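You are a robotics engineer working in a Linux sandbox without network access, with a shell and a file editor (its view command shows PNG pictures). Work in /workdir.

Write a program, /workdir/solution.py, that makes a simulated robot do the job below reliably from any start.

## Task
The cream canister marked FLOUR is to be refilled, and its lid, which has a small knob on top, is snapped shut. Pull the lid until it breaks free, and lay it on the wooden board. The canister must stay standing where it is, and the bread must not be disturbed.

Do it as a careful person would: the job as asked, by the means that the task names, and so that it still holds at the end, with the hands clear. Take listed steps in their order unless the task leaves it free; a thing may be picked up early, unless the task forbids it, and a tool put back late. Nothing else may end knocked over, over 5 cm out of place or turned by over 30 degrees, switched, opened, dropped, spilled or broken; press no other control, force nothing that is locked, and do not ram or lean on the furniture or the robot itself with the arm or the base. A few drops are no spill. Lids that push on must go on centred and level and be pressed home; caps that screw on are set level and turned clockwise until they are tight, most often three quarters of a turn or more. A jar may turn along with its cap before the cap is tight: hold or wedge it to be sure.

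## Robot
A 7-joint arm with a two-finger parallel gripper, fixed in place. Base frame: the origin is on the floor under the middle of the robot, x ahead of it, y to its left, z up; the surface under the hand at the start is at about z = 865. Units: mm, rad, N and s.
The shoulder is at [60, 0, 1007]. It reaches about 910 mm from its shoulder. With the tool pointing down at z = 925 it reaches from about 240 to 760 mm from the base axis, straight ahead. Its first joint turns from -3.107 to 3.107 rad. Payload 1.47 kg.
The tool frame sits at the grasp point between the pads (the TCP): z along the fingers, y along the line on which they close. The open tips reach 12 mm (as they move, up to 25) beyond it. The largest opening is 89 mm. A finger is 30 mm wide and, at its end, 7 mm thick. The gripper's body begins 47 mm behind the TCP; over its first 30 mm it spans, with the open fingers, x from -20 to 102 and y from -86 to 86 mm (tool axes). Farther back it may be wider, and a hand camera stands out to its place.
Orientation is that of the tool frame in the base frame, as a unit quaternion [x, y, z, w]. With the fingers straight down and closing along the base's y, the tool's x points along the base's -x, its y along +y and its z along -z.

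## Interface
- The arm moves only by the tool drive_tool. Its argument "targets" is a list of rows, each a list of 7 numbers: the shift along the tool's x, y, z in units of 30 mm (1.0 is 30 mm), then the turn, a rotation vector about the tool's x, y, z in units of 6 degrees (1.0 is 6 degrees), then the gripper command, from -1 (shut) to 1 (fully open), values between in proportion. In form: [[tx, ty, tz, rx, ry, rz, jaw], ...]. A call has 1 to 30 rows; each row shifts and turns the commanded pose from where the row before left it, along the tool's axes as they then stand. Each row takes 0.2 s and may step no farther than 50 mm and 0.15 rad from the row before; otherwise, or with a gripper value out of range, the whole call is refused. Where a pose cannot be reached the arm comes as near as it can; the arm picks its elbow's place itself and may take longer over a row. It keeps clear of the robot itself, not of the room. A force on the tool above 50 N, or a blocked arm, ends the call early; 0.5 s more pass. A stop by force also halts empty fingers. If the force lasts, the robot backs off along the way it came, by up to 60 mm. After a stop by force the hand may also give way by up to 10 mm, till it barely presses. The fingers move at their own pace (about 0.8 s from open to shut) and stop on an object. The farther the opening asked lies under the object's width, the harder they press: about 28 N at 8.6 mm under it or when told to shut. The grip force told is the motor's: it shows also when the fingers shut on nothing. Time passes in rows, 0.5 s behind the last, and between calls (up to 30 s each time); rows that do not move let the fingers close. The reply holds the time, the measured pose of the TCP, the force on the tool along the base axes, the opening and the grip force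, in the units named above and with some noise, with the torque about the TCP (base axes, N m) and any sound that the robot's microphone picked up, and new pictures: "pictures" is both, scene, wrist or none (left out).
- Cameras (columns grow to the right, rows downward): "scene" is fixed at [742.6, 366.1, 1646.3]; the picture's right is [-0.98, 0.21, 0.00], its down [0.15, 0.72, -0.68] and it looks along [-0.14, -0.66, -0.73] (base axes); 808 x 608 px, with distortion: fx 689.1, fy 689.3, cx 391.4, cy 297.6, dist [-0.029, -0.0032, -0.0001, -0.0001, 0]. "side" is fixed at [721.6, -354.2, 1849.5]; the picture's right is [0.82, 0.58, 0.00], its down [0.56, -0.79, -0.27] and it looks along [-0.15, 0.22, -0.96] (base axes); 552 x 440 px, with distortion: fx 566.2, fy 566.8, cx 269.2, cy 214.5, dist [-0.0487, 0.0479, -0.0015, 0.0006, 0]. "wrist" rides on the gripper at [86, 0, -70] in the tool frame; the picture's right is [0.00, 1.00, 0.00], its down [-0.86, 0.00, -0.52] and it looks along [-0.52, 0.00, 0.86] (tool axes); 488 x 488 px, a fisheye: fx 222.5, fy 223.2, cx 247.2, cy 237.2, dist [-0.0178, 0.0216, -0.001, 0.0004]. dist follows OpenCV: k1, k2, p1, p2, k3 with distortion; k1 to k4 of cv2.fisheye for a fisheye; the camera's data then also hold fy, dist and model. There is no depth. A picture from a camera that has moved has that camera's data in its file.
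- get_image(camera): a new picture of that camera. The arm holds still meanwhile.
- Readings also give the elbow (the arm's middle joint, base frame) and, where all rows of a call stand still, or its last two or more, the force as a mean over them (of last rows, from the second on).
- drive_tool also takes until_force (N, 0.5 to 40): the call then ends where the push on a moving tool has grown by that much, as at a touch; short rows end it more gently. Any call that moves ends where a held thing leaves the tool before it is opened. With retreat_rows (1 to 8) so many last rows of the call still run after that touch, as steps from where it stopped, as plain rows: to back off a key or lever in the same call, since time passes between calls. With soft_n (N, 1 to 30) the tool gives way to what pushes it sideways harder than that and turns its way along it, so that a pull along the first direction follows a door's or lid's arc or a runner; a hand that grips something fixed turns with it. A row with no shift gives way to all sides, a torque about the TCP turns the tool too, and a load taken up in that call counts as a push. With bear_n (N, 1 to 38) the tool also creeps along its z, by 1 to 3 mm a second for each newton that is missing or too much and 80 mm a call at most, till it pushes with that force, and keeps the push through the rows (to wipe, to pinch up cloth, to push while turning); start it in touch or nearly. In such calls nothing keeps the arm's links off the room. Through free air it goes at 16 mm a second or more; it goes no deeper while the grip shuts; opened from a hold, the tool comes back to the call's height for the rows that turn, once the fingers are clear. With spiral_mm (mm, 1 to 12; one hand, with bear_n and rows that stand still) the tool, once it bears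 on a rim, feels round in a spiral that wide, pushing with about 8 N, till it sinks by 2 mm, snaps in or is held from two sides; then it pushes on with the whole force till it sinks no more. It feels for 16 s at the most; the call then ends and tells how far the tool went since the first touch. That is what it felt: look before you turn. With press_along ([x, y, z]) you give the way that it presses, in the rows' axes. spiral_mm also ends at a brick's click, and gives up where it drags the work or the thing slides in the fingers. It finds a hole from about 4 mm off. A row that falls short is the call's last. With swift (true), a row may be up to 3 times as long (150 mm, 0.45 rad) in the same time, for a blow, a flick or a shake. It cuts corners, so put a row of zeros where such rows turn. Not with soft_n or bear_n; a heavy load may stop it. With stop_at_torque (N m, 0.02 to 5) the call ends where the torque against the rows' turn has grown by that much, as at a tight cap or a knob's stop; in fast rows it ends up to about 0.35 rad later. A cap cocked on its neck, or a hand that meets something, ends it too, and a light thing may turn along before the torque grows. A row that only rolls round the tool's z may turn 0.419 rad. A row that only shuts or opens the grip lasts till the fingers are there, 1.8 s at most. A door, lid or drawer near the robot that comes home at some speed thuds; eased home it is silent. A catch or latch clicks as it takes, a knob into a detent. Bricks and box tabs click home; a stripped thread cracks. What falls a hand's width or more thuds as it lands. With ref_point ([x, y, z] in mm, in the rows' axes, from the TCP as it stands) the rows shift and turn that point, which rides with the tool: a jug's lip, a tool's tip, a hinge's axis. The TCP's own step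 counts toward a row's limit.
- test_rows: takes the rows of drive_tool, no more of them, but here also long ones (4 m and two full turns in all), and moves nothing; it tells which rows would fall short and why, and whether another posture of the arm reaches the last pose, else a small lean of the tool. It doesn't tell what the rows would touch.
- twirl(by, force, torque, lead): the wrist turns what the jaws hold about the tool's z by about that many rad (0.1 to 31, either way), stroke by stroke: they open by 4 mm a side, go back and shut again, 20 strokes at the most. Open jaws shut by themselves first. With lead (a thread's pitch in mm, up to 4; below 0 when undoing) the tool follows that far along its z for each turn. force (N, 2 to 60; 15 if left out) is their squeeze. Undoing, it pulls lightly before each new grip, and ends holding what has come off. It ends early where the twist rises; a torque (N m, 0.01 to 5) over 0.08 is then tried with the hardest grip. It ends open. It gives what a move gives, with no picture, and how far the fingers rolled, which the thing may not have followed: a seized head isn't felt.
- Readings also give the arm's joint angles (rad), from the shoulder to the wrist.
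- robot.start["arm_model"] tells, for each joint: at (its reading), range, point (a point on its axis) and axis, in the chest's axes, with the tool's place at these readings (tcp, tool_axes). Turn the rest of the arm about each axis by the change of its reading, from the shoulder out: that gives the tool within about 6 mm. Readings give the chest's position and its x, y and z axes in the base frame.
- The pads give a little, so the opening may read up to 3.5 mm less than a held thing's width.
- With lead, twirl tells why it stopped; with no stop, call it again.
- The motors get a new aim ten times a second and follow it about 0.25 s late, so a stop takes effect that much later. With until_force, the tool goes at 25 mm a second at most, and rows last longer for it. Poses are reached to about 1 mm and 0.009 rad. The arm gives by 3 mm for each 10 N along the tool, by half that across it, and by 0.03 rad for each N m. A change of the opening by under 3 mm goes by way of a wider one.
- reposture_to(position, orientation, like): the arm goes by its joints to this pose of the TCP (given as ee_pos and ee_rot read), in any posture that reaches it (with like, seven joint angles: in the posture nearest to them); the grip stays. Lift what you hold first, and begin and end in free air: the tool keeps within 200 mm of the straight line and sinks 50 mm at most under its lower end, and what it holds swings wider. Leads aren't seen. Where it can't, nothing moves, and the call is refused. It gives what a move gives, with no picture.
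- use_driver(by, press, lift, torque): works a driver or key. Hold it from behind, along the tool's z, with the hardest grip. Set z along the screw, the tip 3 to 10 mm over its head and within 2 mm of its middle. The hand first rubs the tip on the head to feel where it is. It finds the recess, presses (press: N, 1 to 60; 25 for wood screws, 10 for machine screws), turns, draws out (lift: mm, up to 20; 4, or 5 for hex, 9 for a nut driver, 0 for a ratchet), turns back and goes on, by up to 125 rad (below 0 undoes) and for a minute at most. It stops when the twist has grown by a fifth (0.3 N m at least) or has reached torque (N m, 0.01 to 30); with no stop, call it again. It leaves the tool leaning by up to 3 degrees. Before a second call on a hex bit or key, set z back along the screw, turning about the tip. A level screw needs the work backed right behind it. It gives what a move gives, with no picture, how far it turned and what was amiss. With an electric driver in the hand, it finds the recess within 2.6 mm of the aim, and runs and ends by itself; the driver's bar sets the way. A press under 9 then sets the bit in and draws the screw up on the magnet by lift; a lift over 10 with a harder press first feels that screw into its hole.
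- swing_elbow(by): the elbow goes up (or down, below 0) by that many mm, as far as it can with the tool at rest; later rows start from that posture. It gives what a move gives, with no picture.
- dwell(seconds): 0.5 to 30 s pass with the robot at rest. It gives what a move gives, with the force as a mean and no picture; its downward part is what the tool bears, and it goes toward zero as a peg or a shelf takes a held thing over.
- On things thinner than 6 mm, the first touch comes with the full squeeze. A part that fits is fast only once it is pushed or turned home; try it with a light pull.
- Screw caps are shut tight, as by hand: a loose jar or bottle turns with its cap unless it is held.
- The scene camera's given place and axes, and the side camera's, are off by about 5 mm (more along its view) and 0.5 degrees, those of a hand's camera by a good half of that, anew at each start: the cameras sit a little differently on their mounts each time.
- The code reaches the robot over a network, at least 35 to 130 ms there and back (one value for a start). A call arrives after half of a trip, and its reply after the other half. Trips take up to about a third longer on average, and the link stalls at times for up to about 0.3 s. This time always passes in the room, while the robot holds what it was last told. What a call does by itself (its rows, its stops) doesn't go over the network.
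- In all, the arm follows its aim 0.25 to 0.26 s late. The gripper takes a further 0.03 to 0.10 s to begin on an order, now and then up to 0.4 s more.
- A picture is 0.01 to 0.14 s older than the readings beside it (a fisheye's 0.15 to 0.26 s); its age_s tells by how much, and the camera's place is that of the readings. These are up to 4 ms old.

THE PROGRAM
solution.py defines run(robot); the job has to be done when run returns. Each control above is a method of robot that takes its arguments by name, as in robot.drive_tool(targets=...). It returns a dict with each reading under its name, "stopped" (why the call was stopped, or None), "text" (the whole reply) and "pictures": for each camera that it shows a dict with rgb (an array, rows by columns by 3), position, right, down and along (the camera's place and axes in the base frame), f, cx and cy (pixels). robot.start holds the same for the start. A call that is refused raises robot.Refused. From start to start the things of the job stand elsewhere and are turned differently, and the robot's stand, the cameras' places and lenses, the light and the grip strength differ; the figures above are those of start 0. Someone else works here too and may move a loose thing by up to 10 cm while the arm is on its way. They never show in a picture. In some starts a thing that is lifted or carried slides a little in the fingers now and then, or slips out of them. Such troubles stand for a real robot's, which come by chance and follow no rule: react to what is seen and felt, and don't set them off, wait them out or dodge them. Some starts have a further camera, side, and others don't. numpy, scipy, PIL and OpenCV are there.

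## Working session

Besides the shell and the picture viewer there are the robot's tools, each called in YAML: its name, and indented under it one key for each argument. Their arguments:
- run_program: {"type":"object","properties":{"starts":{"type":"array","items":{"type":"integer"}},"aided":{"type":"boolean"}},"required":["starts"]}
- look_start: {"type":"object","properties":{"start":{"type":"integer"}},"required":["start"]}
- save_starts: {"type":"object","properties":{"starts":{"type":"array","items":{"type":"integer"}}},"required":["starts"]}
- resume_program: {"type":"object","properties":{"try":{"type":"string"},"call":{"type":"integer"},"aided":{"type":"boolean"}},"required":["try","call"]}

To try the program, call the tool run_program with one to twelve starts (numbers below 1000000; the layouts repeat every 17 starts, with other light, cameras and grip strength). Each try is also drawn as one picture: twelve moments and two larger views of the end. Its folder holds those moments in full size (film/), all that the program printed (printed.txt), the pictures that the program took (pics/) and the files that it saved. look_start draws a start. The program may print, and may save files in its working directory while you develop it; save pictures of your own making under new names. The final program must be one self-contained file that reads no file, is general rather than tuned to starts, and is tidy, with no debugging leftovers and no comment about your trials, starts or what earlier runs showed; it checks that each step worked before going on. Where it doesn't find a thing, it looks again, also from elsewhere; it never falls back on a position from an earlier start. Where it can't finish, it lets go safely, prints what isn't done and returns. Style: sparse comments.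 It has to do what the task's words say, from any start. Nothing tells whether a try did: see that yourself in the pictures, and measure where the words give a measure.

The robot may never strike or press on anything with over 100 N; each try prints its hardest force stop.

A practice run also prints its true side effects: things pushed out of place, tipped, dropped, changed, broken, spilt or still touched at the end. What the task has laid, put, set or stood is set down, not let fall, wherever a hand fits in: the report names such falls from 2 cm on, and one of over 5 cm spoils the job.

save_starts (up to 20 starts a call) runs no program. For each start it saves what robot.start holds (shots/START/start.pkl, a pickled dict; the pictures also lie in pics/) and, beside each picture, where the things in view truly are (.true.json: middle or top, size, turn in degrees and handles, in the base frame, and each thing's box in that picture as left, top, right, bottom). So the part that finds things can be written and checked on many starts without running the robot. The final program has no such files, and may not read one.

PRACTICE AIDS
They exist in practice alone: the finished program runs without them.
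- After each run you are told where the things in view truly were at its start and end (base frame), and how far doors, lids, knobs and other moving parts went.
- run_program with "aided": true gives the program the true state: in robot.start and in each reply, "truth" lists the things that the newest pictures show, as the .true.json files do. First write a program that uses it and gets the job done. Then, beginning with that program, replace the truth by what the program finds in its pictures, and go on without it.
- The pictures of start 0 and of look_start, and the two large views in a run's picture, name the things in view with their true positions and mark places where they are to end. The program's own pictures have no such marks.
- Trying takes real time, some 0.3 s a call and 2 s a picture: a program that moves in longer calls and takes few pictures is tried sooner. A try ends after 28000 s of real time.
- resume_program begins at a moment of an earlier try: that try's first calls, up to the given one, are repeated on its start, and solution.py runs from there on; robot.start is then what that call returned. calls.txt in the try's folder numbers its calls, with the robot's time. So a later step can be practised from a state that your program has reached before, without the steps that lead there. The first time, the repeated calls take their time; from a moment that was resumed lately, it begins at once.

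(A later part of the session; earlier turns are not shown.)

run_program:
  starts: [0,1,2]

```text
start 0: the program ran to its end; ended at 80 s after 36 calls; force stops 0; side effects: none; picture: runs/009_start0/film.png
truly, at the start (base frame, mm): canister middle [565.0, -348.0, 932.0], turned 58.0 degrees; board top [766.0, -77.0, 887.0], turned -7.0 degrees; lid middle [565.0, -348.0, 1008.0], turned 58.0 degrees; slice of bread middle [677.0, -49.0, 894.0]
truly, at the end (base frame, mm): canister middle [565.0, -348.0, 932.0], turned 58.0 degrees; board top [766.0, -77.0, 887.0], turned -7.0 degrees; bread roll middle [825.0, -93.0, 910.0]; lid middle [906.0, -21.0, 909.0], turned 91.0 degrees; wooden board middle [766.0, -77.0, 876.0], turned -7.0 degrees; toaster lever middle [801.0, 200.0, 991.0], slid to -0.0 (shut 0.0, open 76.0); slice of bread middle [677.0, -49.0, 894.0]; toaster middle [832.0, 200.0, 960.0], turned -90.0 degrees; toaster browning dial middle [692.0, 170.0, 903.0], turned to 100.0 degrees (shut 0.0, open 250.0); toaster cord middle [999.0, 295.0, 893.0]; toaster plug middle [1050.0, 330.0, 1020.0], turned -90.0 degrees
truly, parts that move: toaster lever slides from 0 (shut) to 76 (open) mm: -0 at the start, -0 to -0 on the way, -0 at the end; toaster browning dial turns from 0 (shut) to 250 (open) degrees: 100 at the start, 100 to 100 on the way, 100 at the end; kitchen scale tare button slides from 0 (shut) to 2 (open) mm: -0 at the start, -0 to -0 on the way, -0 at the end; toaster cancel button slides from 0 (shut) to 2 (open) mm: -0 at the start, -0 to -0 on the way, -0 at the end
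Done: the lid lies on the board, clear of the bread.

start 1: the program ran to its end; ended at 71 s after 35 calls; force stops 0; side effects: none; picture: runs/009_start1/film.png
truly, at the start (base frame, mm): canister middle [631.0, -338.0, 932.0], turned -108.0 degrees; board top [888.0, -72.0, 887.0], turned 90.0 degrees
truly, at the end (base frame, mm): canister middle [631.0, -338.0, 932.0], turned -108.0 degrees; board top [888.0, -72.0, 887.0], turned 90.0 degrees; lid middle [813.0, 58.0, 909.0], turned -71.0 degrees; bread roll middle [896.0, -12.0, 910.0]; toaster lever middle [851.0, 300.0, 991.0], slid to -0.0 (shut 0.0, open 76.0); wooden board middle [888.0, -72.0, 876.0], turned 90.0 degrees; toaster browning dial middle [742.0, 270.0, 903.0], turned to 100.0 degrees (shut 0.0, open 250.0); toaster middle [882.0, 300.0, 960.0], turned -90.0 degrees; slice of bread middle [872.0, -164.0, 894.0]; table light switch middle [1092.0, 0.0, 1199.0], turned to 8.0 degrees (shut -8.0, open 8.0)
truly, parts that move: table light switch turns from -8 (shut) to 8 (open) degrees: 8 at the start, 8 to 8 on the way, 8 at the end; toaster lever slides from 0 (shut) to 76 (open) mm: -0 at the start, -0 to -0 on the way, -0 at the end; toaster browning dial turns from 0 (shut) to 250 (open) degrees: 100 at the start, 100 to 100 on the way, 100 at the end; kitchen scale tare button slides from 0 (shut) to 2 (open) mm: -0 at the start, -0 to -0 on the way, -0 at the end
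Done: the lid lies on the board, clear of the bread.

start 2: the program ran to its end; ended at 70 s after 34 calls; force stops 0; side effects: none; picture: runs/009_start2/film.png
truly, at the start (base frame, mm): canister middle [618.0, -207.0, 932.0], turned -93.0 degrees; board top [815.0, 9.0, 887.0], turned -91.0 degrees; lid middle [618.0, -207.0, 1008.0], turned -93.0 degrees
truly, at the end (base frame, mm): canister middle [618.0, -207.0, 932.0], turned -93.0 degrees; board top [815.0, 9.0, 887.0], turned -91.0 degrees; bread roll middle [805.0, -51.0, 910.0]; lid middle [888.0, -122.0, 909.0], turned -81.0 degrees; table light switch middle [992.0, 0.0, 1199.0], turned to 8.0 degrees (shut -8.0, open 8.0); wooden board middle [815.0, 9.0, 876.0], turned -91.0 degrees; slice of bread middle [834.0, 100.0, 894.0]; toaster lever middle [751.0, 300.0, 991.0], slid to -0.0 (shut 0.0, open 76.0); toaster middle [782.0, 300.0, 960.0], turned -90.0 degrees
truly, parts that move: table light switch turns from -8 (shut) to 8 (open) degrees: 8 at the start, 8 to 8 on the way, 8 at the end; toaster lever slides from 0 (shut) to 76 (open) mm: -0 at the start, -0 to -0 on the way, -0 at the end; toaster browning dial turns from 0 (shut) to 250 (open) degrees: 100 at the start, 100 to 100 on the way, 100 at the end
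Done: the lid lies on the board, clear of the bread.
```

```bash
cd /workdir/runs; for s in 0 1 2; do echo == $s; cat 009_start$s/log.txt; done
```

```text
== 0
   # 1 3.0 [466.4, -135.7, 1244.6] 88.8     
   # 2 5.3 [566.8, -136.1, 1284.9] 88.8     
   # 3 6.1 [566.8, -136.1, 1285.0] 88.8 [-0.23, -0.28, 0.02]    
   # 4 7.0 [566.8, -136.1, 1285.0] 88.8 [0.32, -0.25, -0.35]    PIC
mount [-0.43 -0.86 -2.28]
   # 5 10.2 [683.6, -70.0, 1151.5] 88.8     
   # 6 11.9 [683.5, -69.8, 1150.4] 88.8 [-0.06, -0.12, -0.03]    PIC
rough Lid(foot=array([ 564.04, -347.86,  987.12]), lean=array([-0.02,  0.03]))
   # 7 14.3 [526.8, -318.5, 1104.2] 88.8     
   # 8 15.2 [526.2, -318.7, 1104.2] 88.8 [-0.13, -0.08, -0.15]    PIC
scene Board(centre=array([765.75, -77.91]), yaw=np.float64(3.016504793164691)) [823.42 -93.43] [ 564.81 -347.99] Lid(foot=array([ 564.81, -347.99,  984.68]), lean=array([-0.01,  0.01]))
grip [40.  0.]
   # 9 19.8 [561.1, -345.2, 1099.3] 36.4     
   # 10 20.8 [562.3, -345.3, 1065.7] 36.4     
   # 11 21.7 [562.3, -345.2, 1065.2] 36.4 [0.03, 0.17, 0.08]    PIC
knob [ 564.61 -347.57] [ 565.07 -347.57 1023.68]
   # 12 23.2 [561.9, -344.5, 1048.8] 36.4     
   # 13 25.7 [561.2, -344.6, 1040.8] 36.4   stopped in row 10: the force on the tool changed by as much   
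touch 0.24165212714251538
   # 14 27.0 [561.7, -344.5, 1042.2] 25.3     
   # 15 28.5 [561.4, -344.9, 1042.3] 20.5 [-0.32, -0.68, 0.17]    
   # 16 31.9 [562.0, -345.0, 1049.9] 20.5 [-0.16, -0.32, -0.38] pop   
   # 17 33.5 [561.0, -344.9, 1078.4] 20.5     
   # 18 34.2 [561.0, -344.9, 1078.2] 20.5     
spot [905. -20. 887.] 0.0 49.06101834869955 9.760485685647211
route [[565, -343, 1022], [565, -293, 1022], [564, -238, 1022], [560, -213, 981], [557, -196, 929], [550, -156, 909], [550, -101, 909], [550, -46, 909], [555, 8, 909], [588, 50, 909], [640, 65, 909], [687, 64, 922], [738, 46, 922], [784, 34, 909], [839, 29, 909], [891, 14, 909], [905, -20, 909]]
   # 19 36.8 [561.0, -344.9, 1078.2] 20.5 [-0.01, 0.07, -0.44]    PIC
match [0.97 1.   1.  ] 64 87 1236
   # 20 41.8 [545.4, -142.3, 965.4] 20.5     
   # 21 42.8 [545.8, -142.1, 965.3] 20.5 [0.0, 0.14, -0.94]    PIC
match [1. 1. 1.] 64 88 1243
   # 22 47.8 [674.3, 65.4, 967.6] 20.5     
   # 23 48.8 [674.5, 65.0, 967.4] 20.5 [0.03, -0.08, -0.5]    PIC
match [0.95 1.   1.  ] 64 73 1032
   # 24 53.6 [901.4, -20.6, 964.5] 20.5     
   # 25 54.5 [901.1, -21.5, 965.3] 20.5 [-0.13, 0.22, -0.55]    PIC
match [1 1 1] 1 20 0
   # 26 59.6 [901.5, -20.8, 943.4] 20.5   stopped in row 23: the force on the tool changed by as much   
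down [ 1.26 -0.91  0.52]
   # 27 61.2 [901.6, -20.9, 943.4] 36.4 [-0.07, 0.29, -0.01]    
   # 28 62.5 [901.5, -20.9, 943.4] 36.4 [-0.08, -0.08, -0.16]    
   # 29 63.7 [901.6, -20.5, 967.5] 36.4     
   # 30 65.6 [872.2, -18.4, 1098.4] 36.4     
   # 31 69.1 [569.9, -136.0, 1285.1] 88.6     
   # 32 70.9 [570.1, -135.9, 1286.2] 88.6 [-0.04, -0.1, 0.03]    PIC
   # 33 74.0 [684.0, -70.7, 1152.3] 88.6     
   # 34 75.7 [684.0, -70.5, 1152.4] 88.6 [-0.24, -0.07, 0.09]    PIC
rough Lid(foot=array([905.32, -20.58, 884.58]), lean=array([0.03, 0.01]))
   # 35 78.2 [832.7, -20.0, 1102.3] 88.6     
   # 36 79.9 [832.4, -20.0, 1100.7] 88.6 [0.14, 0.12, -0.07]    PIC
canister [ 564.15 -348.91] [ 564.81 -347.99]
scene Board(centre=array([764.96, -78.02]), yaw=np.float64(3.0144461396225397)) [822.83 -93.43] [ 564.81 -347.99] Lid(foot=array([905.46, -21.35, 888.34]), lean=array([-0.  ,  0.01]))
== 1
   # 1 3.0 [468.5, -135.4, 1246.5] 88.9     
   # 2 5.4 [567.0, -135.7, 1285.1] 88.9     
   # 3 6.2 [566.7, -135.8, 1285.1] 88.9 [0.13, 0.07, 0.04]    
   # 4 7.2 [566.8, -135.8, 1285.1] 88.9 [0.16, 0.03, 0.34]    PIC
mount [-2.52 -4.33  1.81]
   # 5 10.1 [762.3, -62.4, 1144.1] 88.9     
   # 6 11.1 [762.3, -62.6, 1141.1] 88.9 [0.1, -0.08, 0.14]    PIC
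rough Lid(foot=array([ 629.24, -338.69,  986.96]), lean=array([-0.02,  0.01]))
   # 7 13.5 [585.1, -313.5, 1105.5] 88.9     
   # 8 14.5 [585.3, -313.6, 1105.7] 88.9 [0.07, 0.13, 0.08]    PIC
scene Board(centre=array([887.28, -73.52]), yaw=np.float64(1.568868908885527)) [896.04 -12.58] [ 630.34 -338.74] Lid(foot=array([ 630.34, -338.74,  985.48]), lean=array([-0.01,  0.01]))
grip [20.  0.]
   # 9 18.2 [628.6, -340.1, 1100.2] 36.6     
   # 10 19.2 [630.4, -338.4, 1067.0] 36.6     
   # 11 20.2 [630.1, -338.5, 1066.6] 36.6 [0.12, 0.18, -0.32]    PIC
knob [ 630.21 -337.95] [ 630.66 -338.54 1024.48]
   # 12 21.6 [630.6, -338.5, 1049.2] 36.6     
   # 13 24.4 [630.8, -338.5, 1040.5] 36.6   stopped in row 11: the force on the tool changed by as much   
touch -0.5959451226572128
   # 14 25.7 [630.7, -338.2, 1042.1] 24.6     
   # 15 27.4 [630.8, -338.1, 1042.2] 20.7 [0.29, 0.17, 0.06]    
   # 16 30.9 [630.5, -339.2, 1048.5] 20.7 [0.37, 0.09, -0.6] pop   
   # 17 32.4 [630.7, -338.9, 1076.6] 20.7     
   # 18 33.2 [631.4, -339.0, 1076.3] 20.7     
spot [812.5  57.5 887. ] 0.0 49.12385113177356 9.044634977103001
route [[630, -335, 1022], [630, -284, 1022], [631, -230, 1022], [639, -209, 978], [647, -193, 926], [667, -156, 909], [691, -108, 909], [716, -59, 909], [740, -10, 909], [767, 37, 909], [809, 56, 909]]
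   # 19 35.7 [631.3, -338.9, 1076.6] 20.7 [0.01, -0.07, -0.64]    PIC
match [0.9 1.  1. ] 51 86 1245
   # 20 40.5 [665.3, -156.7, 963.4] 20.7     
   # 21 41.5 [665.0, -157.0, 963.2] 20.7 [0.2, -0.03, -0.58]    PIC
match [1. 1. 1.] 20 50 1176
   # 22 46.3 [813.6, 57.5, 963.5] 20.2     
   # 23 47.3 [813.4, 57.2, 963.6] 20.2 [-0.18, 0.07, -0.58]    PIC
match [0.95 0.97 1.  ] 56 62 1245
   # 24 50.9 [812.9, 56.3, 948.8] 20.2   stopped in row 15: the force on the tool changed by as much   
down [ 0.06 -1.23  6.19]
   # 25 52.9 [813.6, 58.8, 945.1] 20.2     
down [ 0.  0. -2.]
   # 26 54.9 [813.6, 58.9, 945.1] 36.4 [0.18, -0.14, 0.08]    
   # 27 56.3 [813.6, 58.9, 945.1] 36.4 [0.24, 0.01, -0.07]    
   # 28 57.5 [813.4, 58.1, 966.3] 36.4     
   # 29 59.3 [778.5, 55.7, 1098.9] 35.9     
   # 30 62.0 [568.1, -132.8, 1285.0] 88.8     
   # 31 63.0 [568.5, -132.5, 1284.5] 88.8 [-0.16, 0.1, -0.31]    PIC
   # 32 66.1 [762.6, -62.4, 1140.7] 88.8     
   # 33 67.1 [762.2, -62.7, 1141.4] 88.8 [0.0, 0.06, 0.08]    PIC
rough Lid(foot=array([814.15,  59.33, 880.75]), lean=array([0.02, 0.  ]))
   # 34 69.3 [767.9, 53.8, 1104.6] 88.8     
   # 35 71.0 [768.6, 54.9, 1104.8] 88.8 [0.13, 0.09, -0.05]    PIC
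canister [ 629.99 -340.3 ] [ 630.34 -338.74]
scene Board(centre=array([887.3 , -73.86]), yaw=np.float64(1.570429562464675)) [895.92 -12.77] [ 630.34 -338.74] Lid(foot=array([812.31,  58.82, 886.37]), lean=array([-0.,  0.]))
== 2
   # 1 3.0 [467.9, -135.4, 1244.8] 89.1     
   # 2 5.5 [567.3, -135.6, 1285.1] 89.1     
   # 3 6.3 [567.2, -135.6, 1285.2] 89.1 [0.43, 0.05, -0.09]    
   # 4 7.3 [567.2, -135.6, 1285.2] 89.1 [-0.24, -0.17, 0.13]    PIC
mount [-0.31 -0.53  5.32]
   # 5 10.3 [723.1, 6.6, 1150.4] 89.1     
   # 6 11.4 [723.5, 6.9, 1149.4] 89.1 [0.09, -0.22, 0.01]    PIC
rough Lid(foot=array([ 620.99, -205.67,  988.47]), lean=array([ 0.01, -0.  ]))
   # 7 13.6 [574.4, -190.7, 1105.7] 89.1     
   # 8 14.7 [574.7, -190.6, 1106.1] 89.1 [-0.24, 0.29, -0.17]    PIC
scene Board(centre=array([817.92,   9.64]), yaw=np.float64(1.5430096787351453)) [806.62 -48.41] [ 619.47 -206.27] Lid(foot=array([ 619.47, -206.27,  986.89]), lean=array([ 0.  , -0.01]))
grip [40.  0.]
   # 9 19.4 [613.7, -204.8, 1100.8] 36.0     
   # 10 20.4 [614.2, -205.3, 1068.9] 36.0     
   # 11 21.4 [614.2, -205.3, 1069.4] 36.0 [0.14, 0.09, -0.36]    PIC
knob [ 618.18 -206.27] [ 619.13 -206.44 1025.89]
   # 12 22.9 [614.0, -204.9, 1050.9] 36.0     
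   # 13 25.9 [614.8, -205.4, 1040.7] 36.0   stopped in row 12: the force on the tool changed by as much   
touch -2.069594384580114
   # 14 26.7 [615.0, -205.2, 1042.0] 24.7     
   # 15 28.5 [615.0, -205.4, 1042.4] 20.7 [-0.04, -0.22, -0.07]    
   # 16 32.0 [615.6, -205.7, 1050.7] 20.7 [0.01, -0.07, -0.44] pop   
   # 17 33.6 [615.2, -205.0, 1078.7] 20.7     
   # 18 34.4 [615.2, -205.3, 1079.0] 20.7     
spot [ 887.5 -122.5  887. ] 0.0 49.84283826481612 9.678770949364335
route [[623, -205, 1022], [673, -205, 1022], [726, -205, 1022], [750, -201, 981], [774, -196, 938], [808, -186, 909], [860, -174, 909], [888, -134, 909]]
   # 19 36.6 [615.2, -205.3, 1078.9] 20.7 [0.15, -0.3, -0.51]    PIC
match [1. 1. 1.] 64 100 1239
   # 20 40.5 [760.2, -197.0, 1001.1] 20.7     
   # 21 41.5 [759.9, -197.2, 1000.8] 20.7 [0.07, 0.04, -0.55]    PIC
match [1. 1. 1.] 64 39 1226
   # 22 45.2 [883.4, -121.8, 965.8] 20.7     
   # 23 46.2 [883.3, -122.2, 965.4] 20.7 [0.09, -0.3, -0.98]    PIC
match [1.   0.96 1.  ] 0 27 706
   # 24 51.5 [884.1, -121.6, 943.3] 20.7   stopped in row 23: the force on the tool changed by as much   
down [1.31 0.2  0.42]
   # 25 53.1 [884.1, -121.7, 943.4] 35.6 [0.31, 0.21, 0.15]    
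   # 26 54.6 [884.1, -121.7, 943.3] 35.6 [-0.27, -0.11, 0.16]    
   # 27 55.8 [883.1, -122.7, 967.9] 35.6     
   # 28 57.7 [863.2, -118.0, 1100.9] 35.6     
   # 29 60.6 [567.8, -137.0, 1285.1] 88.9     
   # 30 61.6 [568.0, -136.5, 1285.9] 88.9 [0.09, -0.04, 0.2]    PIC
   # 31 65.4 [726.1, 5.3, 1147.3] 88.9     
   # 32 67.2 [726.1, 5.3, 1147.4] 88.9 [-0.17, -0.31, -0.2]    PIC
rough Lid(foot=array([ 890.39, -122.02,  891.6 ]), lean=array([0.  , 0.01]))
   # 33 69.2 [824.3, -110.9, 1101.6] 88.9     
   # 34 70.2 [824.2, -110.7, 1101.5] 88.9 [0.31, 0.25, 0.0]    PIC
canister [ 621.38 -205.68] [ 619.47 -206.27]
scene Board(centre=array([817.52,  12.61]), yaw=np.float64(1.5424273537557864)) [806.37 -48.75] [ 619.47 -206.27] Lid(foot=array([ 889.31, -120.79,  889.75]), lean=array([ 0.01, -0.  ]))
```

View /workdir/runs/009_start0/film.png

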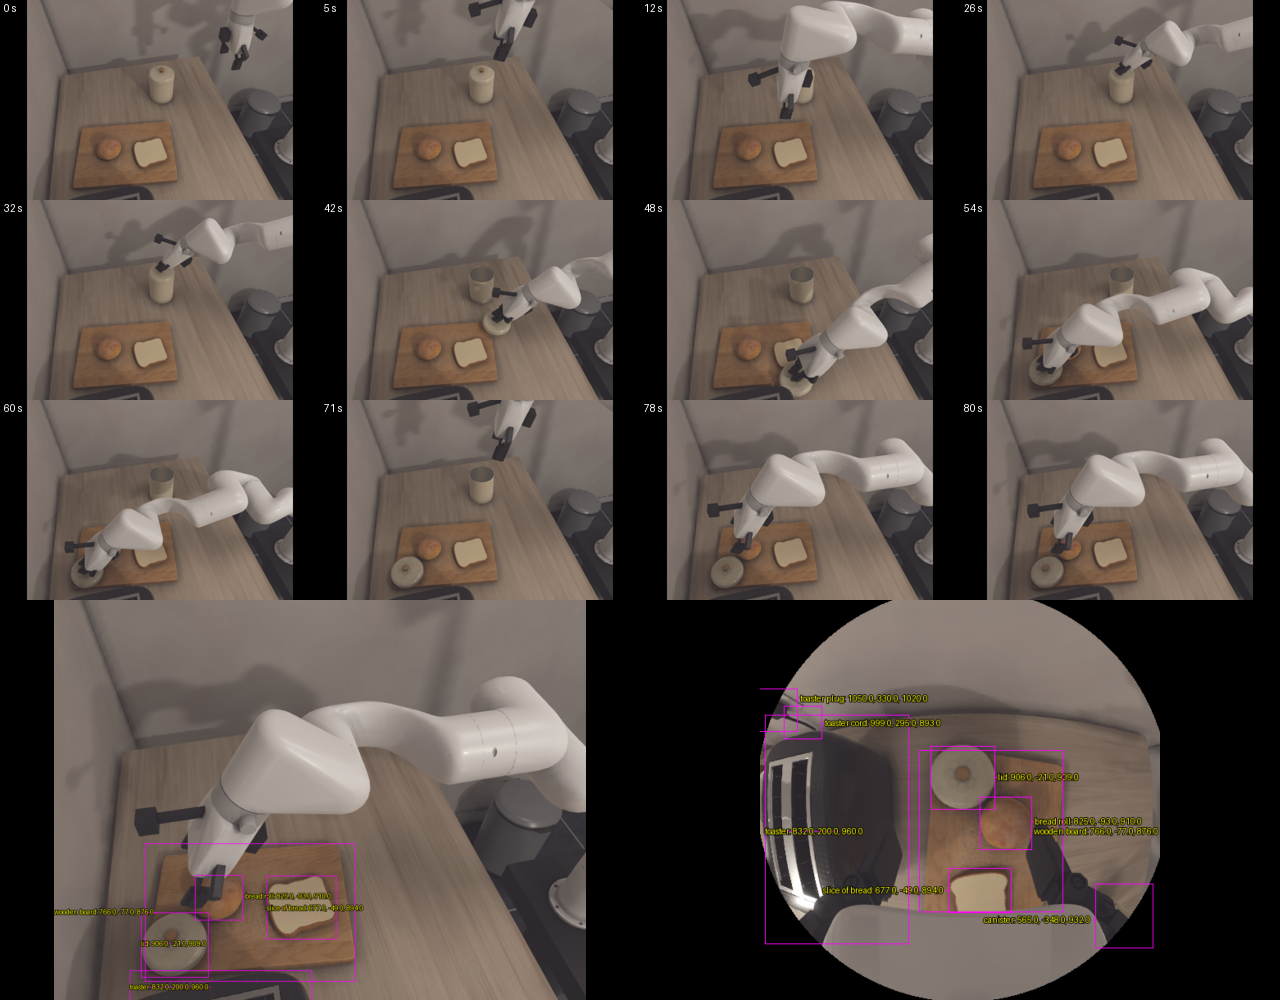

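run_program:
  starts: [3,4,5,6,7,8,9]

```text
start 3: the program ran to its end; ended at 68 s after 34 calls; force stops 0; side effects: none; picture: runs/010_start3/film.png
truly, at the start (base frame, mm): canister middle [543.0, -334.0, 932.0], turned 119.0 degrees; board top [820.0, -135.0, 887.0], turned 112.0 degrees; lid middle [543.0, -334.0, 1008.0], turned 119.0 degrees
truly, at the end (base frame, mm): canister middle [543.0, -334.0, 932.0], turned 119.0 degrees; board top [820.0, -135.0, 887.0], turned 112.0 degrees; lid middle [704.0, -43.0, 909.0], turned 150.0 degrees; bread roll middle [805.0, -76.0, 910.0]; wooden board middle [820.0, -135.0, 876.0], turned 112.0 degrees; toaster browning dial middle [692.0, 220.0, 903.0], turned to 100.0 degrees (shut 0.0, open 250.0); slice of bread middle [838.0, -226.0, 894.0]; toaster lever middle [801.0, 250.0, 991.0], slid to -0.0 (shut 0.0, open 76.0); toaster middle [832.0, 250.0, 960.0], turned -90.0 degrees; toaster cancel button middle [695.0, 280.0, 903.0], slid to -0.0 (shut 0.0, open 2.0); table light switch middle [1042.0, -50.0, 1199.0], turned to 8.0 degrees (shut -8.0, open 8.0)
truly, parts that move: table light switch turns from -8 (shut) to 8 (open) degrees: 8 at the start, 8 to 8 on the way, 8 at the end; toaster lever slides from 0 (shut) to 76 (open) mm: -0 at the start, -0 to -0 on the way, -0 at the end; toaster browning dial turns from 0 (shut) to 250 (open) degrees: 100 at the start, 100 to 100 on the way, 100 at the end; toaster cancel button slides from 0 (shut) to 2 (open) mm: -0 at the start, -0 to -0 on the way, -0 at the end
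Done: the lid lies on the board, clear of the bread.

start 4: the program ran to its end; ended at 376 s after 180 calls; force stops 0; side effects: canister was pushed out of place; slice was pushed out of place; picture: runs/010_start4/film.png
truly, at the start (base frame, mm): canister middle [684.0, -231.0, 932.0], turned -104.0 degrees; board top [776.0, 4.0, 887.0], turned -12.0 degrees
truly, at the end (base frame, mm): canister middle [693.0, -253.0, 932.0], turned -73.0 degrees; board top [776.0, 8.0, 887.0], turned -13.0 degrees; lid middle [423.0, -75.0, 887.0], turned -9.0 degrees
truly, parts that move: table light switch turns from -8 (shut) to 8 (open) degrees: 8 at the start, 8 to 8 on the way, 8 at the end; toaster lever slides from 0 (shut) to 76 (open) mm: -0 at the start, -0 to -0 on the way, -0 at the end; toaster browning dial turns from 0 (shut) to 250 (open) degrees: 100 at the start, 100 to 100 on the way, 100 at the end; kitchen scale tare button slides from 0 (shut) to 2 (open) mm: -0 at the start, -0 to -0 on the way, -0 at the end; toaster cancel button slides from 0 (shut) to 2 (open) mm: -0 at the start, -0 to -0 on the way, -0 at the end
Setback: stopped in row 2: the arm was blocked; the commanded pose is now the measured one
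Setback: stopped in row 2: the arm was blocked; the commanded pose is now the measured one
Setback: the arm stopped on its way
The canister no longer stands where it was opened.
Setback: stopped in row 12: the held thing left the tool; the commanded pose is now the measured one
Setback: the slice of bread could not be found
Setback: the slice of bread could not be found
Setback: the slice of bread could not be found
Setback: the slice of bread could not be found
Not done: laying the lid on the board (the slice of bread could not be found).

start 5: the program ran to its end; ended at 69 s after 34 calls; force stops 0; side effects: none; picture: runs/010_start5/film.png
truly, at the start (base frame, mm): canister middle [501.0, -342.0, 932.0], turned -101.0 degrees; board top [823.0, -106.0, 887.0], turned 93.0 degrees; lid middle [501.0, -342.0, 1008.0], turned -101.0 degrees
truly, at the end (base frame, mm): canister middle [501.0, -342.0, 932.0], turned -101.0 degrees; board top [823.0, -106.0, 887.0], turned 93.0 degrees; lid middle [739.0, 20.0, 909.0], turned -61.0 degrees; toaster lever middle [751.0, 200.0, 991.0], slid to -0.0 (shut 0.0, open 76.0); bread roll middle [827.0, -46.0, 910.0]; toaster middle [782.0, 200.0, 960.0], turned -90.0 degrees; toaster browning dial middle [642.0, 170.0, 903.0], turned to 100.0 degrees (shut 0.0, open 250.0); wooden board middle [823.0, -106.0, 876.0], turned 93.0 degrees; toaster cancel button middle [645.0, 230.0, 903.0], slid to -0.0 (shut 0.0, open 2.0); slice of bread middle [812.0, -198.0, 894.0]; table light switch middle [992.0, -100.0, 1199.0], turned to 8.0 degrees (shut -8.0, open 8.0); kitchen scale tare button middle [525.0, 351.0, 884.0], slid to -0.0 (shut 0.0, open 2.0); toaster cord middle [949.0, 295.0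, 893.0]; toaster plug middle [1000.0, 330.0, 1020.0], turned -90.0 degrees; kitchen scale middle [615.0, 400.0, 874.0], turned -94.0 degrees
truly, parts that move: table light switch turns from -8 (shut) to 8 (open) degrees: 8 at the start, 8 to 8 on the way, 8 at the end; toaster lever slides from 0 (shut) to 76 (open) mm: -0 at the start, -0 to -0 on the way, -0 at the end; toaster browning dial turns from 0 (shut) to 250 (open) degrees: 100 at the start, 100 to 100 on the way, 100 at the end; kitchen scale tare button slides from 0 (shut) to 2 (open) mm: -0 at the start, -0 to -0 on the way, -0 at the end; toaster cancel button slides from 0 (shut) to 2 (open) mm: -0 at the start, -0 to -0 on the way, -0 at the end
Done: the lid lies on the board, clear of the bread.

start 6: the program ran to its end; ended at 69 s after 34 calls; force stops 0; side effects: none; picture: runs/010_start6/film.png
truly, at the start (base frame, mm): canister middle [541.0, -388.0, 932.0], turned -99.0 degrees; board top [800.0, -146.0, 887.0], turned -96.0 degrees
truly, at the end (base frame, mm): canister middle [541.0, -388.0, 932.0], turned -99.0 degrees; board top [800.0, -146.0, 887.0], turned -96.0 degrees; bread roll middle [785.0, -205.0, 910.0]; lid middle [862.0, -283.0, 909.0], turned -80.0 degrees; wooden board middle [800.0, -146.0, 876.0], turned -96.0 degrees; slice of bread middle [826.0, -57.0, 894.0]
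truly, parts that move: toaster lever slides from 0 (shut) to 76 (open) mm: -0 at the start, -0 to -0 on the way, -0 at the end; toaster browning dial turns from 0 (shut) to 250 (open) degrees: 100 at the start, 100 to 100 on the way, 100 at the end
Done: the lid lies on the board, clear of the bread.

start 7: the program ran to its end; ended at 71 s after 36 calls; force stops 0; side effects: none; picture: runs/010_start7/film.png
truly, at the start (base frame, mm): canister middle [554.0, -350.0, 932.0], turned 38.0 degrees; board top [665.0, -20.0, 887.0], turned 65.0 degrees; lid middle [554.0, -350.0, 1008.0], turned 38.0 degrees; slice of bread middle [611.0, -96.0, 894.0]
truly, at the end (base frame, mm): canister middle [554.0, -350.0, 932.0], turned 38.0 degrees; board top [665.0, -20.0, 887.0], turned 65.0 degrees; lid middle [652.0, 131.0, 909.0], turned 86.0 degrees; bread roll middle [698.0, 31.0, 910.0]; toaster browning dial middle [642.0, 270.0, 903.0], turned to 100.0 degrees (shut 0.0, open 250.0); toaster lever middle [751.0, 300.0, 991.0], slid to -0.0 (shut 0.0, open 76.0); wooden board middle [665.0, -20.0, 876.0], turned 65.0 degrees; toaster middle [782.0, 300.0, 960.0], turned -90.0 degrees; slice of bread middle [611.0, -96.0, 894.0]; kitchen scale tare button middle [525.0, 451.0, 884.0], slid to -0.0 (shut 0.0, open 2.0); table light switch middle [992.0, 0.0, 1199.0], turned to 8.0 degrees (shut -8.0, open 8.0); kitchen scale middle [615.0, 500.0, 874.0], turned -94.0 degrees
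truly, parts that move: toaster browning dial turns from 0 (shut) to 250 (open) degrees: 100 at the start, 100 to 100 on the way, 100 at the end; toaster lever slides from 0 (shut) to 76 (open) mm: -0 at the start, -0 to -0 on the way, -0 at the end; table light switch turns from -8 (shut) to 8 (open) degrees: 8 at the start, 8 to 8 on the way, 8 at the end; kitchen scale tare button slides from 0 (shut) to 2 (open) mm: -0 at the start, -0 to -0 on the way, -0 at the end
Done: the lid lies on the board, clear of the bread.

start 8: the program ran to its end; ended at 82 s after 39 calls; force stops 0; side effects: none; picture: runs/010_start8/film.png
truly, at the start (base frame, mm): canister middle [605.0, -442.0, 932.0], turned 59.0 degrees; board top [759.0, -148.0, 887.0], turned -3.0 degrees
truly, at the end (base frame, mm): canister middle [605.0, -442.0, 932.0], turned 59.0 degrees; board top [759.0, -148.0, 887.0], turned -3.0 degrees; table light switch middle [992.0, -100.0, 1199.0], turned to 8.0 degrees (shut -8.0, open 8.0); lid middle [891.0, -77.0, 909.0], turned 93.0 degrees; bread roll middle [819.0, -160.0, 910.0]; wooden board middle [759.0, -148.0, 876.0], turned -3.0 degrees; slice of bread middle [669.0, -127.0, 894.0]; toaster lever middle [751.0, 200.0, 991.0], slid to -0.0 (shut 0.0, open 76.0); toaster middle [782.0, 200.0, 960.0], turned -90.0 degrees; toaster browning dial middle [642.0, 170.0, 903.0], turned to 100.0 degrees (shut 0.0, open 250.0); toaster cord middle [949.0, 295.0, 893.0]; toaster plug middle [1000.0, 330.0, 1020.0], turned -90.0 degrees
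truly, parts that move: table light switch turns from -8 (shut) to 8 (open) degrees: 8 at the start, 8 to 8 on the way, 8 at the end; toaster lever slides from 0 (shut) to 76 (open) mm: -0 at the start, -0 to -0 on the way, -0 at the end; toaster browning dial turns from 0 (shut) to 250 (open) degrees: 100 at the start, 100 to 100 on the way, 100 at the end; kitchen scale tare button slides from 0 (shut) to 2 (open) mm: -0 at the start, -0 to -0 on the way, -0 at the end; toaster cancel button slides from 0 (shut) to 2 (open) mm: -0 at the start, -0 to -0 on the way, -0 at the end
Done: the lid lies on the board, clear of the bread.

start 9: the program ran to its end; ended at 78 s after 36 calls; force stops 0; side effects: none; picture: runs/010_start9/film.png
truly, at the start (base frame, mm): canister middle [519.0, -286.0, 932.0], turned -170.0 degrees; board top [767.0, 4.0, 887.0], turned 6.0 degrees; lid middle [519.0, -286.0, 1008.0], turned -170.0 degrees
truly, at the end (base frame, mm): canister middle [519.0, -286.0, 932.0], turned -170.0 degrees; board top [767.0, 4.0, 887.0], turned 6.0 degrees; lid middle [887.0, 95.0, 909.0], turned -132.0 degrees; bread roll middle [828.0, 2.0, 910.0]; table light switch middle [992.0, 0.0, 1199.0], turned to 8.0 degrees (shut -8.0, open 8.0); wooden board middle [767.0, 4.0, 876.0], turned 6.0 degrees; toaster lever middle [751.0, 300.0, 991.0], slid to -0.0 (shut 0.0, open 76.0); toaster middle [782.0, 300.0, 960.0], turned -90.0 degrees; slice of bread middle [674.0, 11.0, 894.0]; toaster plug middle [1000.0, 430.0, 1020.0], turned -90.0 degrees; toaster cord middle [949.0, 395.0, 893.0]
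truly, parts that move: table light switch turns from -8 (shut) to 8 (open) degrees: 8 at the start, 8 to 8 on the way, 8 at the end; toaster lever slides from 0 (shut) to 76 (open) mm: -0 at the start, -0 to -0 on the way, -0 at the end; toaster browning dial turns from 0 (shut) to 250 (open) degrees: 100 at the start, 100 to 100 on the way, 100 at the end; kitchen scale tare button slides from 0 (shut) to 2 (open) mm: -0 at the start, -0 to -0 on the way, -0 at the end
Done: the lid lies on the board, clear of the bread.
```

```bash
cd /workdir/runs; head -110 010_start4/log.txt | cut -c1-330
```

```text
   # 1 3.0 [467.7, -136.3, 1244.7] 88.6     
   # 2 5.3 [567.4, -136.0, 1285.7] 88.6     
   # 3 6.1 [567.2, -136.2, 1285.5] 88.6 [0.02, 0.28, 0.08]    
   # 4 7.1 [567.2, -136.2, 1285.5] 88.6 [-0.05, -0.02, 0.23]    PIC
mount [ 0.34 -1.55 -2.11]
   # 5 10.6 [697.5, 5.0, 1151.5] 88.6     
   # 6 12.3 [698.0, 6.3, 1150.1] 88.6 [-0.15, 0.0, 0.06]    PIC
rough Lid(foot=array([ 684.51, -228.94,  987.88]), lean=array([0., 0.]))
   # 7 14.3 [637.9, -211.4, 1105.7] 88.6     
   # 8 15.3 [637.7, -211.8, 1105.6] 88.6 [-0.11, 0.19, -0.04]    PIC
scene Board(centre=array([776.96,   5.77]), yaw=np.float64(2.9408364586839557)) [833.16 -14.45] [ 684.09 -230.48] Lid(foot=array([ 684.09, -230.48,  985.84]), lean=array([ 0.01, -0.  ]))
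grip [45.  0.]
   # 9 20.0 [678.3, -228.6, 1099.9] 35.8     
   # 10 20.9 [678.1, -228.6, 1066.1] 35.8     
   # 11 22.0 [678.2, -228.5, 1066.3] 35.8 [-0.16, 0.23, 0.15]    PIC
knob [ 683.14 -230.43] [ 684.05 -230.71 1024.84]
   # 12 23.4 [678.3, -228.5, 1049.0] 35.8     
   # 13 26.2 [678.5, -228.9, 1040.4] 35.8   stopped in row 11: the force on the tool changed by as much   
touch -0.8415236502532935
   # 14 27.5 [678.6, -228.9, 1041.5] 25.8     
   # 15 29.1 [678.5, -229.0, 1041.5] 21.2 [-0.27, -0.3, 0.18]    
   # 16 32.5 [678.6, -228.7, 1049.5] 21.2 [0.12, 0.01, -0.55] pop   
   # 17 34.1 [677.9, -228.5, 1077.1] 21.2     
   # 18 34.8 [678.0, -228.5, 1077.0] 21.2     
spot [920.   52.5 887. ] 0.0 49.14936299398437 9.65433531345468
route [[683, -227, 1022], [661, -181, 1022], [636, -133, 1022], [628, -115, 973], [619, -100, 922], [593, -60, 909], [568, -12, 909], [565, 42, 909], [570, 96, 909], [601, 140, 909], [651, 160, 909], [705, 159, 909], [751, 150, 922], [792, 129, 909], [845, 120, 909], [897, 106, 909], [924, 63, 909]]
   # 19 37.7 [677.9, -228.5, 1076.9] 21.2 [0.02, 0.03, -0.57]    PIC
match [1. 1. 1.] 64 69 786
   # 20 42.5 [612.7, -106.3, 977.0] 21.2     
   # 21 44.0 [615.8, 50.9, 984.8] 21.2 [0.03, 0.28, -1.01]  stopped in row 2: the arm was blocked; the commanded pose is  PIC
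   # 22 44.7 [604.3, -140.1, 961.7] 21.2 [-2.54, -30.62, 1.36]  stopped in row 1: the arm was blocked; the commanded pose is  
   # 23 45.4 [606.5, 69.0, 975.0] 21.2   stopped in row 1: the arm was blocked; the commanded pose is  
   # 24 46.3 [611.4, 7.2, 988.4] 21.2   stopped in row 2: the arm was blocked; the commanded pose is  
spot [920.   52.5 887. ] 0.0 49.14936299398437 9.65433531345468
route [[617, 6, 929], [576, 9, 916], [565, 56, 909], [575, 108, 909], [612, 148, 909], [664, 160, 909], [715, 157, 915], [760, 148, 914], [804, 123, 909], [858, 119, 909], [908, 99, 909], [922, 55, 909]]
   # 25 49.1 [597.0, 86.8, 946.0] 20.8 [0.82, 1.98, -2.37]  stopped in row 2: the arm was blocked; the commanded pose is  PIC
   # 26 50.5 [594.6, 90.6, 947.9] 20.8 [0.19, 0.08, -0.56]    
   # 27 51.7 [599.6, 72.0, 980.9] 20.8     
   # 28 54.0 [598.5, 80.4, 1096.2] 20.8     
spot [920.   52.5 887. ] 0.0 49.14936299398437 9.65433531345468
route [[604, 73, 1041], [590, 81, 993], [576, 91, 941], [582, 120, 909], [624, 154, 909], [678, 160, 909], [724, 154, 922], [770, 144, 909], [818, 120, 909], [872, 117, 909], [918, 89, 909], [920, 52, 909]]
   # 29 56.5 [598.6, 80.5, 1096.3] 20.8 [0.15, 0.04, -0.62]    PIC
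match [0.84 0.96 1.  ] 64 77 58
   # 30 60.3 [591.6, 150.3, 961.1] 20.5     
   # 31 61.7 [583.7, 177.1, 958.7] 20.5 [0.05, 0.68, -0.52]    
   # 32 62.9 [585.7, 154.9, 988.0] 20.1     
   # 33 64.5 [593.0, 145.4, 1098.0] 19.6     
spot [920.   52.5 887. ] 0.0 49.14936299398437 9.65433531345468
route [[600, 147, 1039], [615, 152, 991], [631, 158, 939], [665, 160, 909], [715, 157, 915], [760, 148, 914], [804, 123, 909], [859, 119, 909], [908, 99, 909], [922, 55, 909]]
   # 34 66.5 [592.9, 145.9, 1097.8] 19.6 [0.15, -0.05, -0.31]    PIC
match [0.88 0.93 0.37] 64 82 779
   # 35 67.7 [593.6, 145.8, 1129.5] 19.6     
   # 36 72.5 [251.8, -50.4, 1263.7] 19.6     
   # 37 73.5 [251.8, -50.2, 1263.9] 19.6 [-0.01, -0.04, -0.68]    PIC
   # 38 77.2 [506.3, 8.1, 1126.7] 19.6     
   # 39 78.2 [506.3, 8.3, 1125.9] 19.6 [0.23, 0.01, -0.52]    PIC
canister [ 695.46 -250.37] [ 684.09 -230.48]
not seen the slice of bread
   # 40 83.2 [181.8, -84.2, 1263.8] 19.2     
   # 41 84.2 [181.8, -84.3, 1263.6] 19.2 [-0.29, -0.02, -0.33]    PIC
   # 42 89.6 [508.7, 8.3, 1125.5] 19.2     
   # 43 90.5 [508.7, 8.4, 1125.5] 19.2 [0.27, -0.03, -0.44]    PIC
canister [ 696.41 -251.83] [ 695.46 -250.37]
not seen the slice of bread
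   # 44 94.0 [343.4, 27.2, 1221.9] 0.0  thud stopped in row 12: the held thing left the tool; the command  
   # 45 96.2 [345.2, 28.1, 1218.8] 0.0 [-0.15, 0.15, -0.1]    
   # 46 97.9 [345.2, 28.1, 1218.8] 36.1 [0.11, 0.01, -0.01]    
   # 47 99.1 [345.0, 27.7, 1243.7] 36.1     
   # 48 99.9 [345.1, 27.6, 1243.6] 36.1 [-0.03, 0.12, -0.21]    
   # 49 102.4 [569.1, -138.0, 1279.8] 88.8     
   # 50 103.4 [569.4, -137.6, 1279.1] 88.8 [0.18, 0.18, 0.06]    PIC
   # 51 106.8 [697.4, 7.6, 1144.5] 88.8     
   # 52 107.7 [697.4, 7.6, 1144.6] 88.8 [0.29, 0.13, 0.19]    PIC
rough Lid(foot=array([419.22, -71.41, 857.47]), lean=array([0.02, 0.03]))
   # 53 111.1 [372.6, -61.4, 1102.4] 88.8     
   # 54 112.8 [372.5, -61.5, 1101.2] 88.8 [0.12, -0.15, -0.02]    PIC
canister [ 693.9  -252.07] [ 695.46 -250.37]
not seen the slice of bread
   # 55 116.2 [449.7, -273.2, 1279.3] 88.8     
   # 56 117.2 [449.6, -272.7, 1279.7] 88.8 [0.02, -0.1, 0.11]    PIC
   # 57 120.7 [698.7, 9.6, 1143.7] 88.8     
   # 58 121.7 [698.6, 9.5, 1143.7] 88.8 [-0.12, 0.11, -0.29]    PIC
rough Lid(foot=array([421.2 , -64.4 , 850.94]), lean=array([0.07, 0.02]))
   # 59 124.4 [374.8, -57.5, 1100.9] 88.8     
   # 60 125.4 [375.3, -57.4, 1101.2] 88.8 [0.2, 0.41, -0.11]    PIC
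canister [ 694.45 -252.91] [ 695.46 -250.37]
not seen the slice of bread
   # 61 128.9 [590.3, 91.2, 1279.9] 88.8     
   # 62 129.9 [590.3, 91.0, 1279.9] 88.8 [-0.33, 0.33, -0.06]    PIC
   # 63 132.2 [697.6, 7.2, 1143.8] 88.8     
   # 64 133.2 [697.5, 7.2, 1143.9] 88.8 [-0.11, 0.08, -0.02]    PIC
rough Lid(foot=array([421.19, -74.2 , 861.79]), lean=array([-0.01,  0.02]))
   # 65 135.8 [374.1, -63.2, 1100.2] 88.8     
   # 66 136.8 [374.0, -62.2, 1101.4] 88.8 [0.27, -0.09, -0.27]    PIC
canister [ 694.55 -249.83] [ 695.46 -250.37]
not seen the slice of bread
   # 67 139.6 [372.2, -125.3, 1281.9] 88.8     
   # 68 140.6 [372.3, -125.0, 1281.6] 88.8 [0.13, 0.03, 0.05]    PIC
   # 69 145.0 [697.3, 6.6, 1144.6] 88.8     
   # 70 146.7 [697.8, 7.6, 1143.1] 88.8 [-0.18, 0.18, -0.01]    PIC
rough Lid(foot=array([424.38, -72.12, 863.52]), lean=array([ 0.03, -0.  ]))
   # 71 149.5 [378.5, -62.7, 1100.7] 88.8     
   # 72 150.5 [378.9, -62.5, 1100.9] 88.8 [0.19, -0.05, 0.04]    PIC
canister [ 693.99 -252.28] [ 695.46 -250.37]
not seen the slice of bread
   # 73 154.4 [616.1, -225.3, 1269.4] 88.8     
   # 74 155.4 [616.0, -224.8, 1269.9] 88.8 [0.01, 0.19, -0.22]    PIC
   # 75 158.9 [699.0, 7.4, 1145.0] 88.8     
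   # 76 160.7 [699.4, 8.8, 1143.7] 88.8 [-0.15, -0.07, 0.04]    PIC
rough Lid(foot=array([419.02, -70.06, 857.67]), lean=array([0.02, 0.  ]))
```

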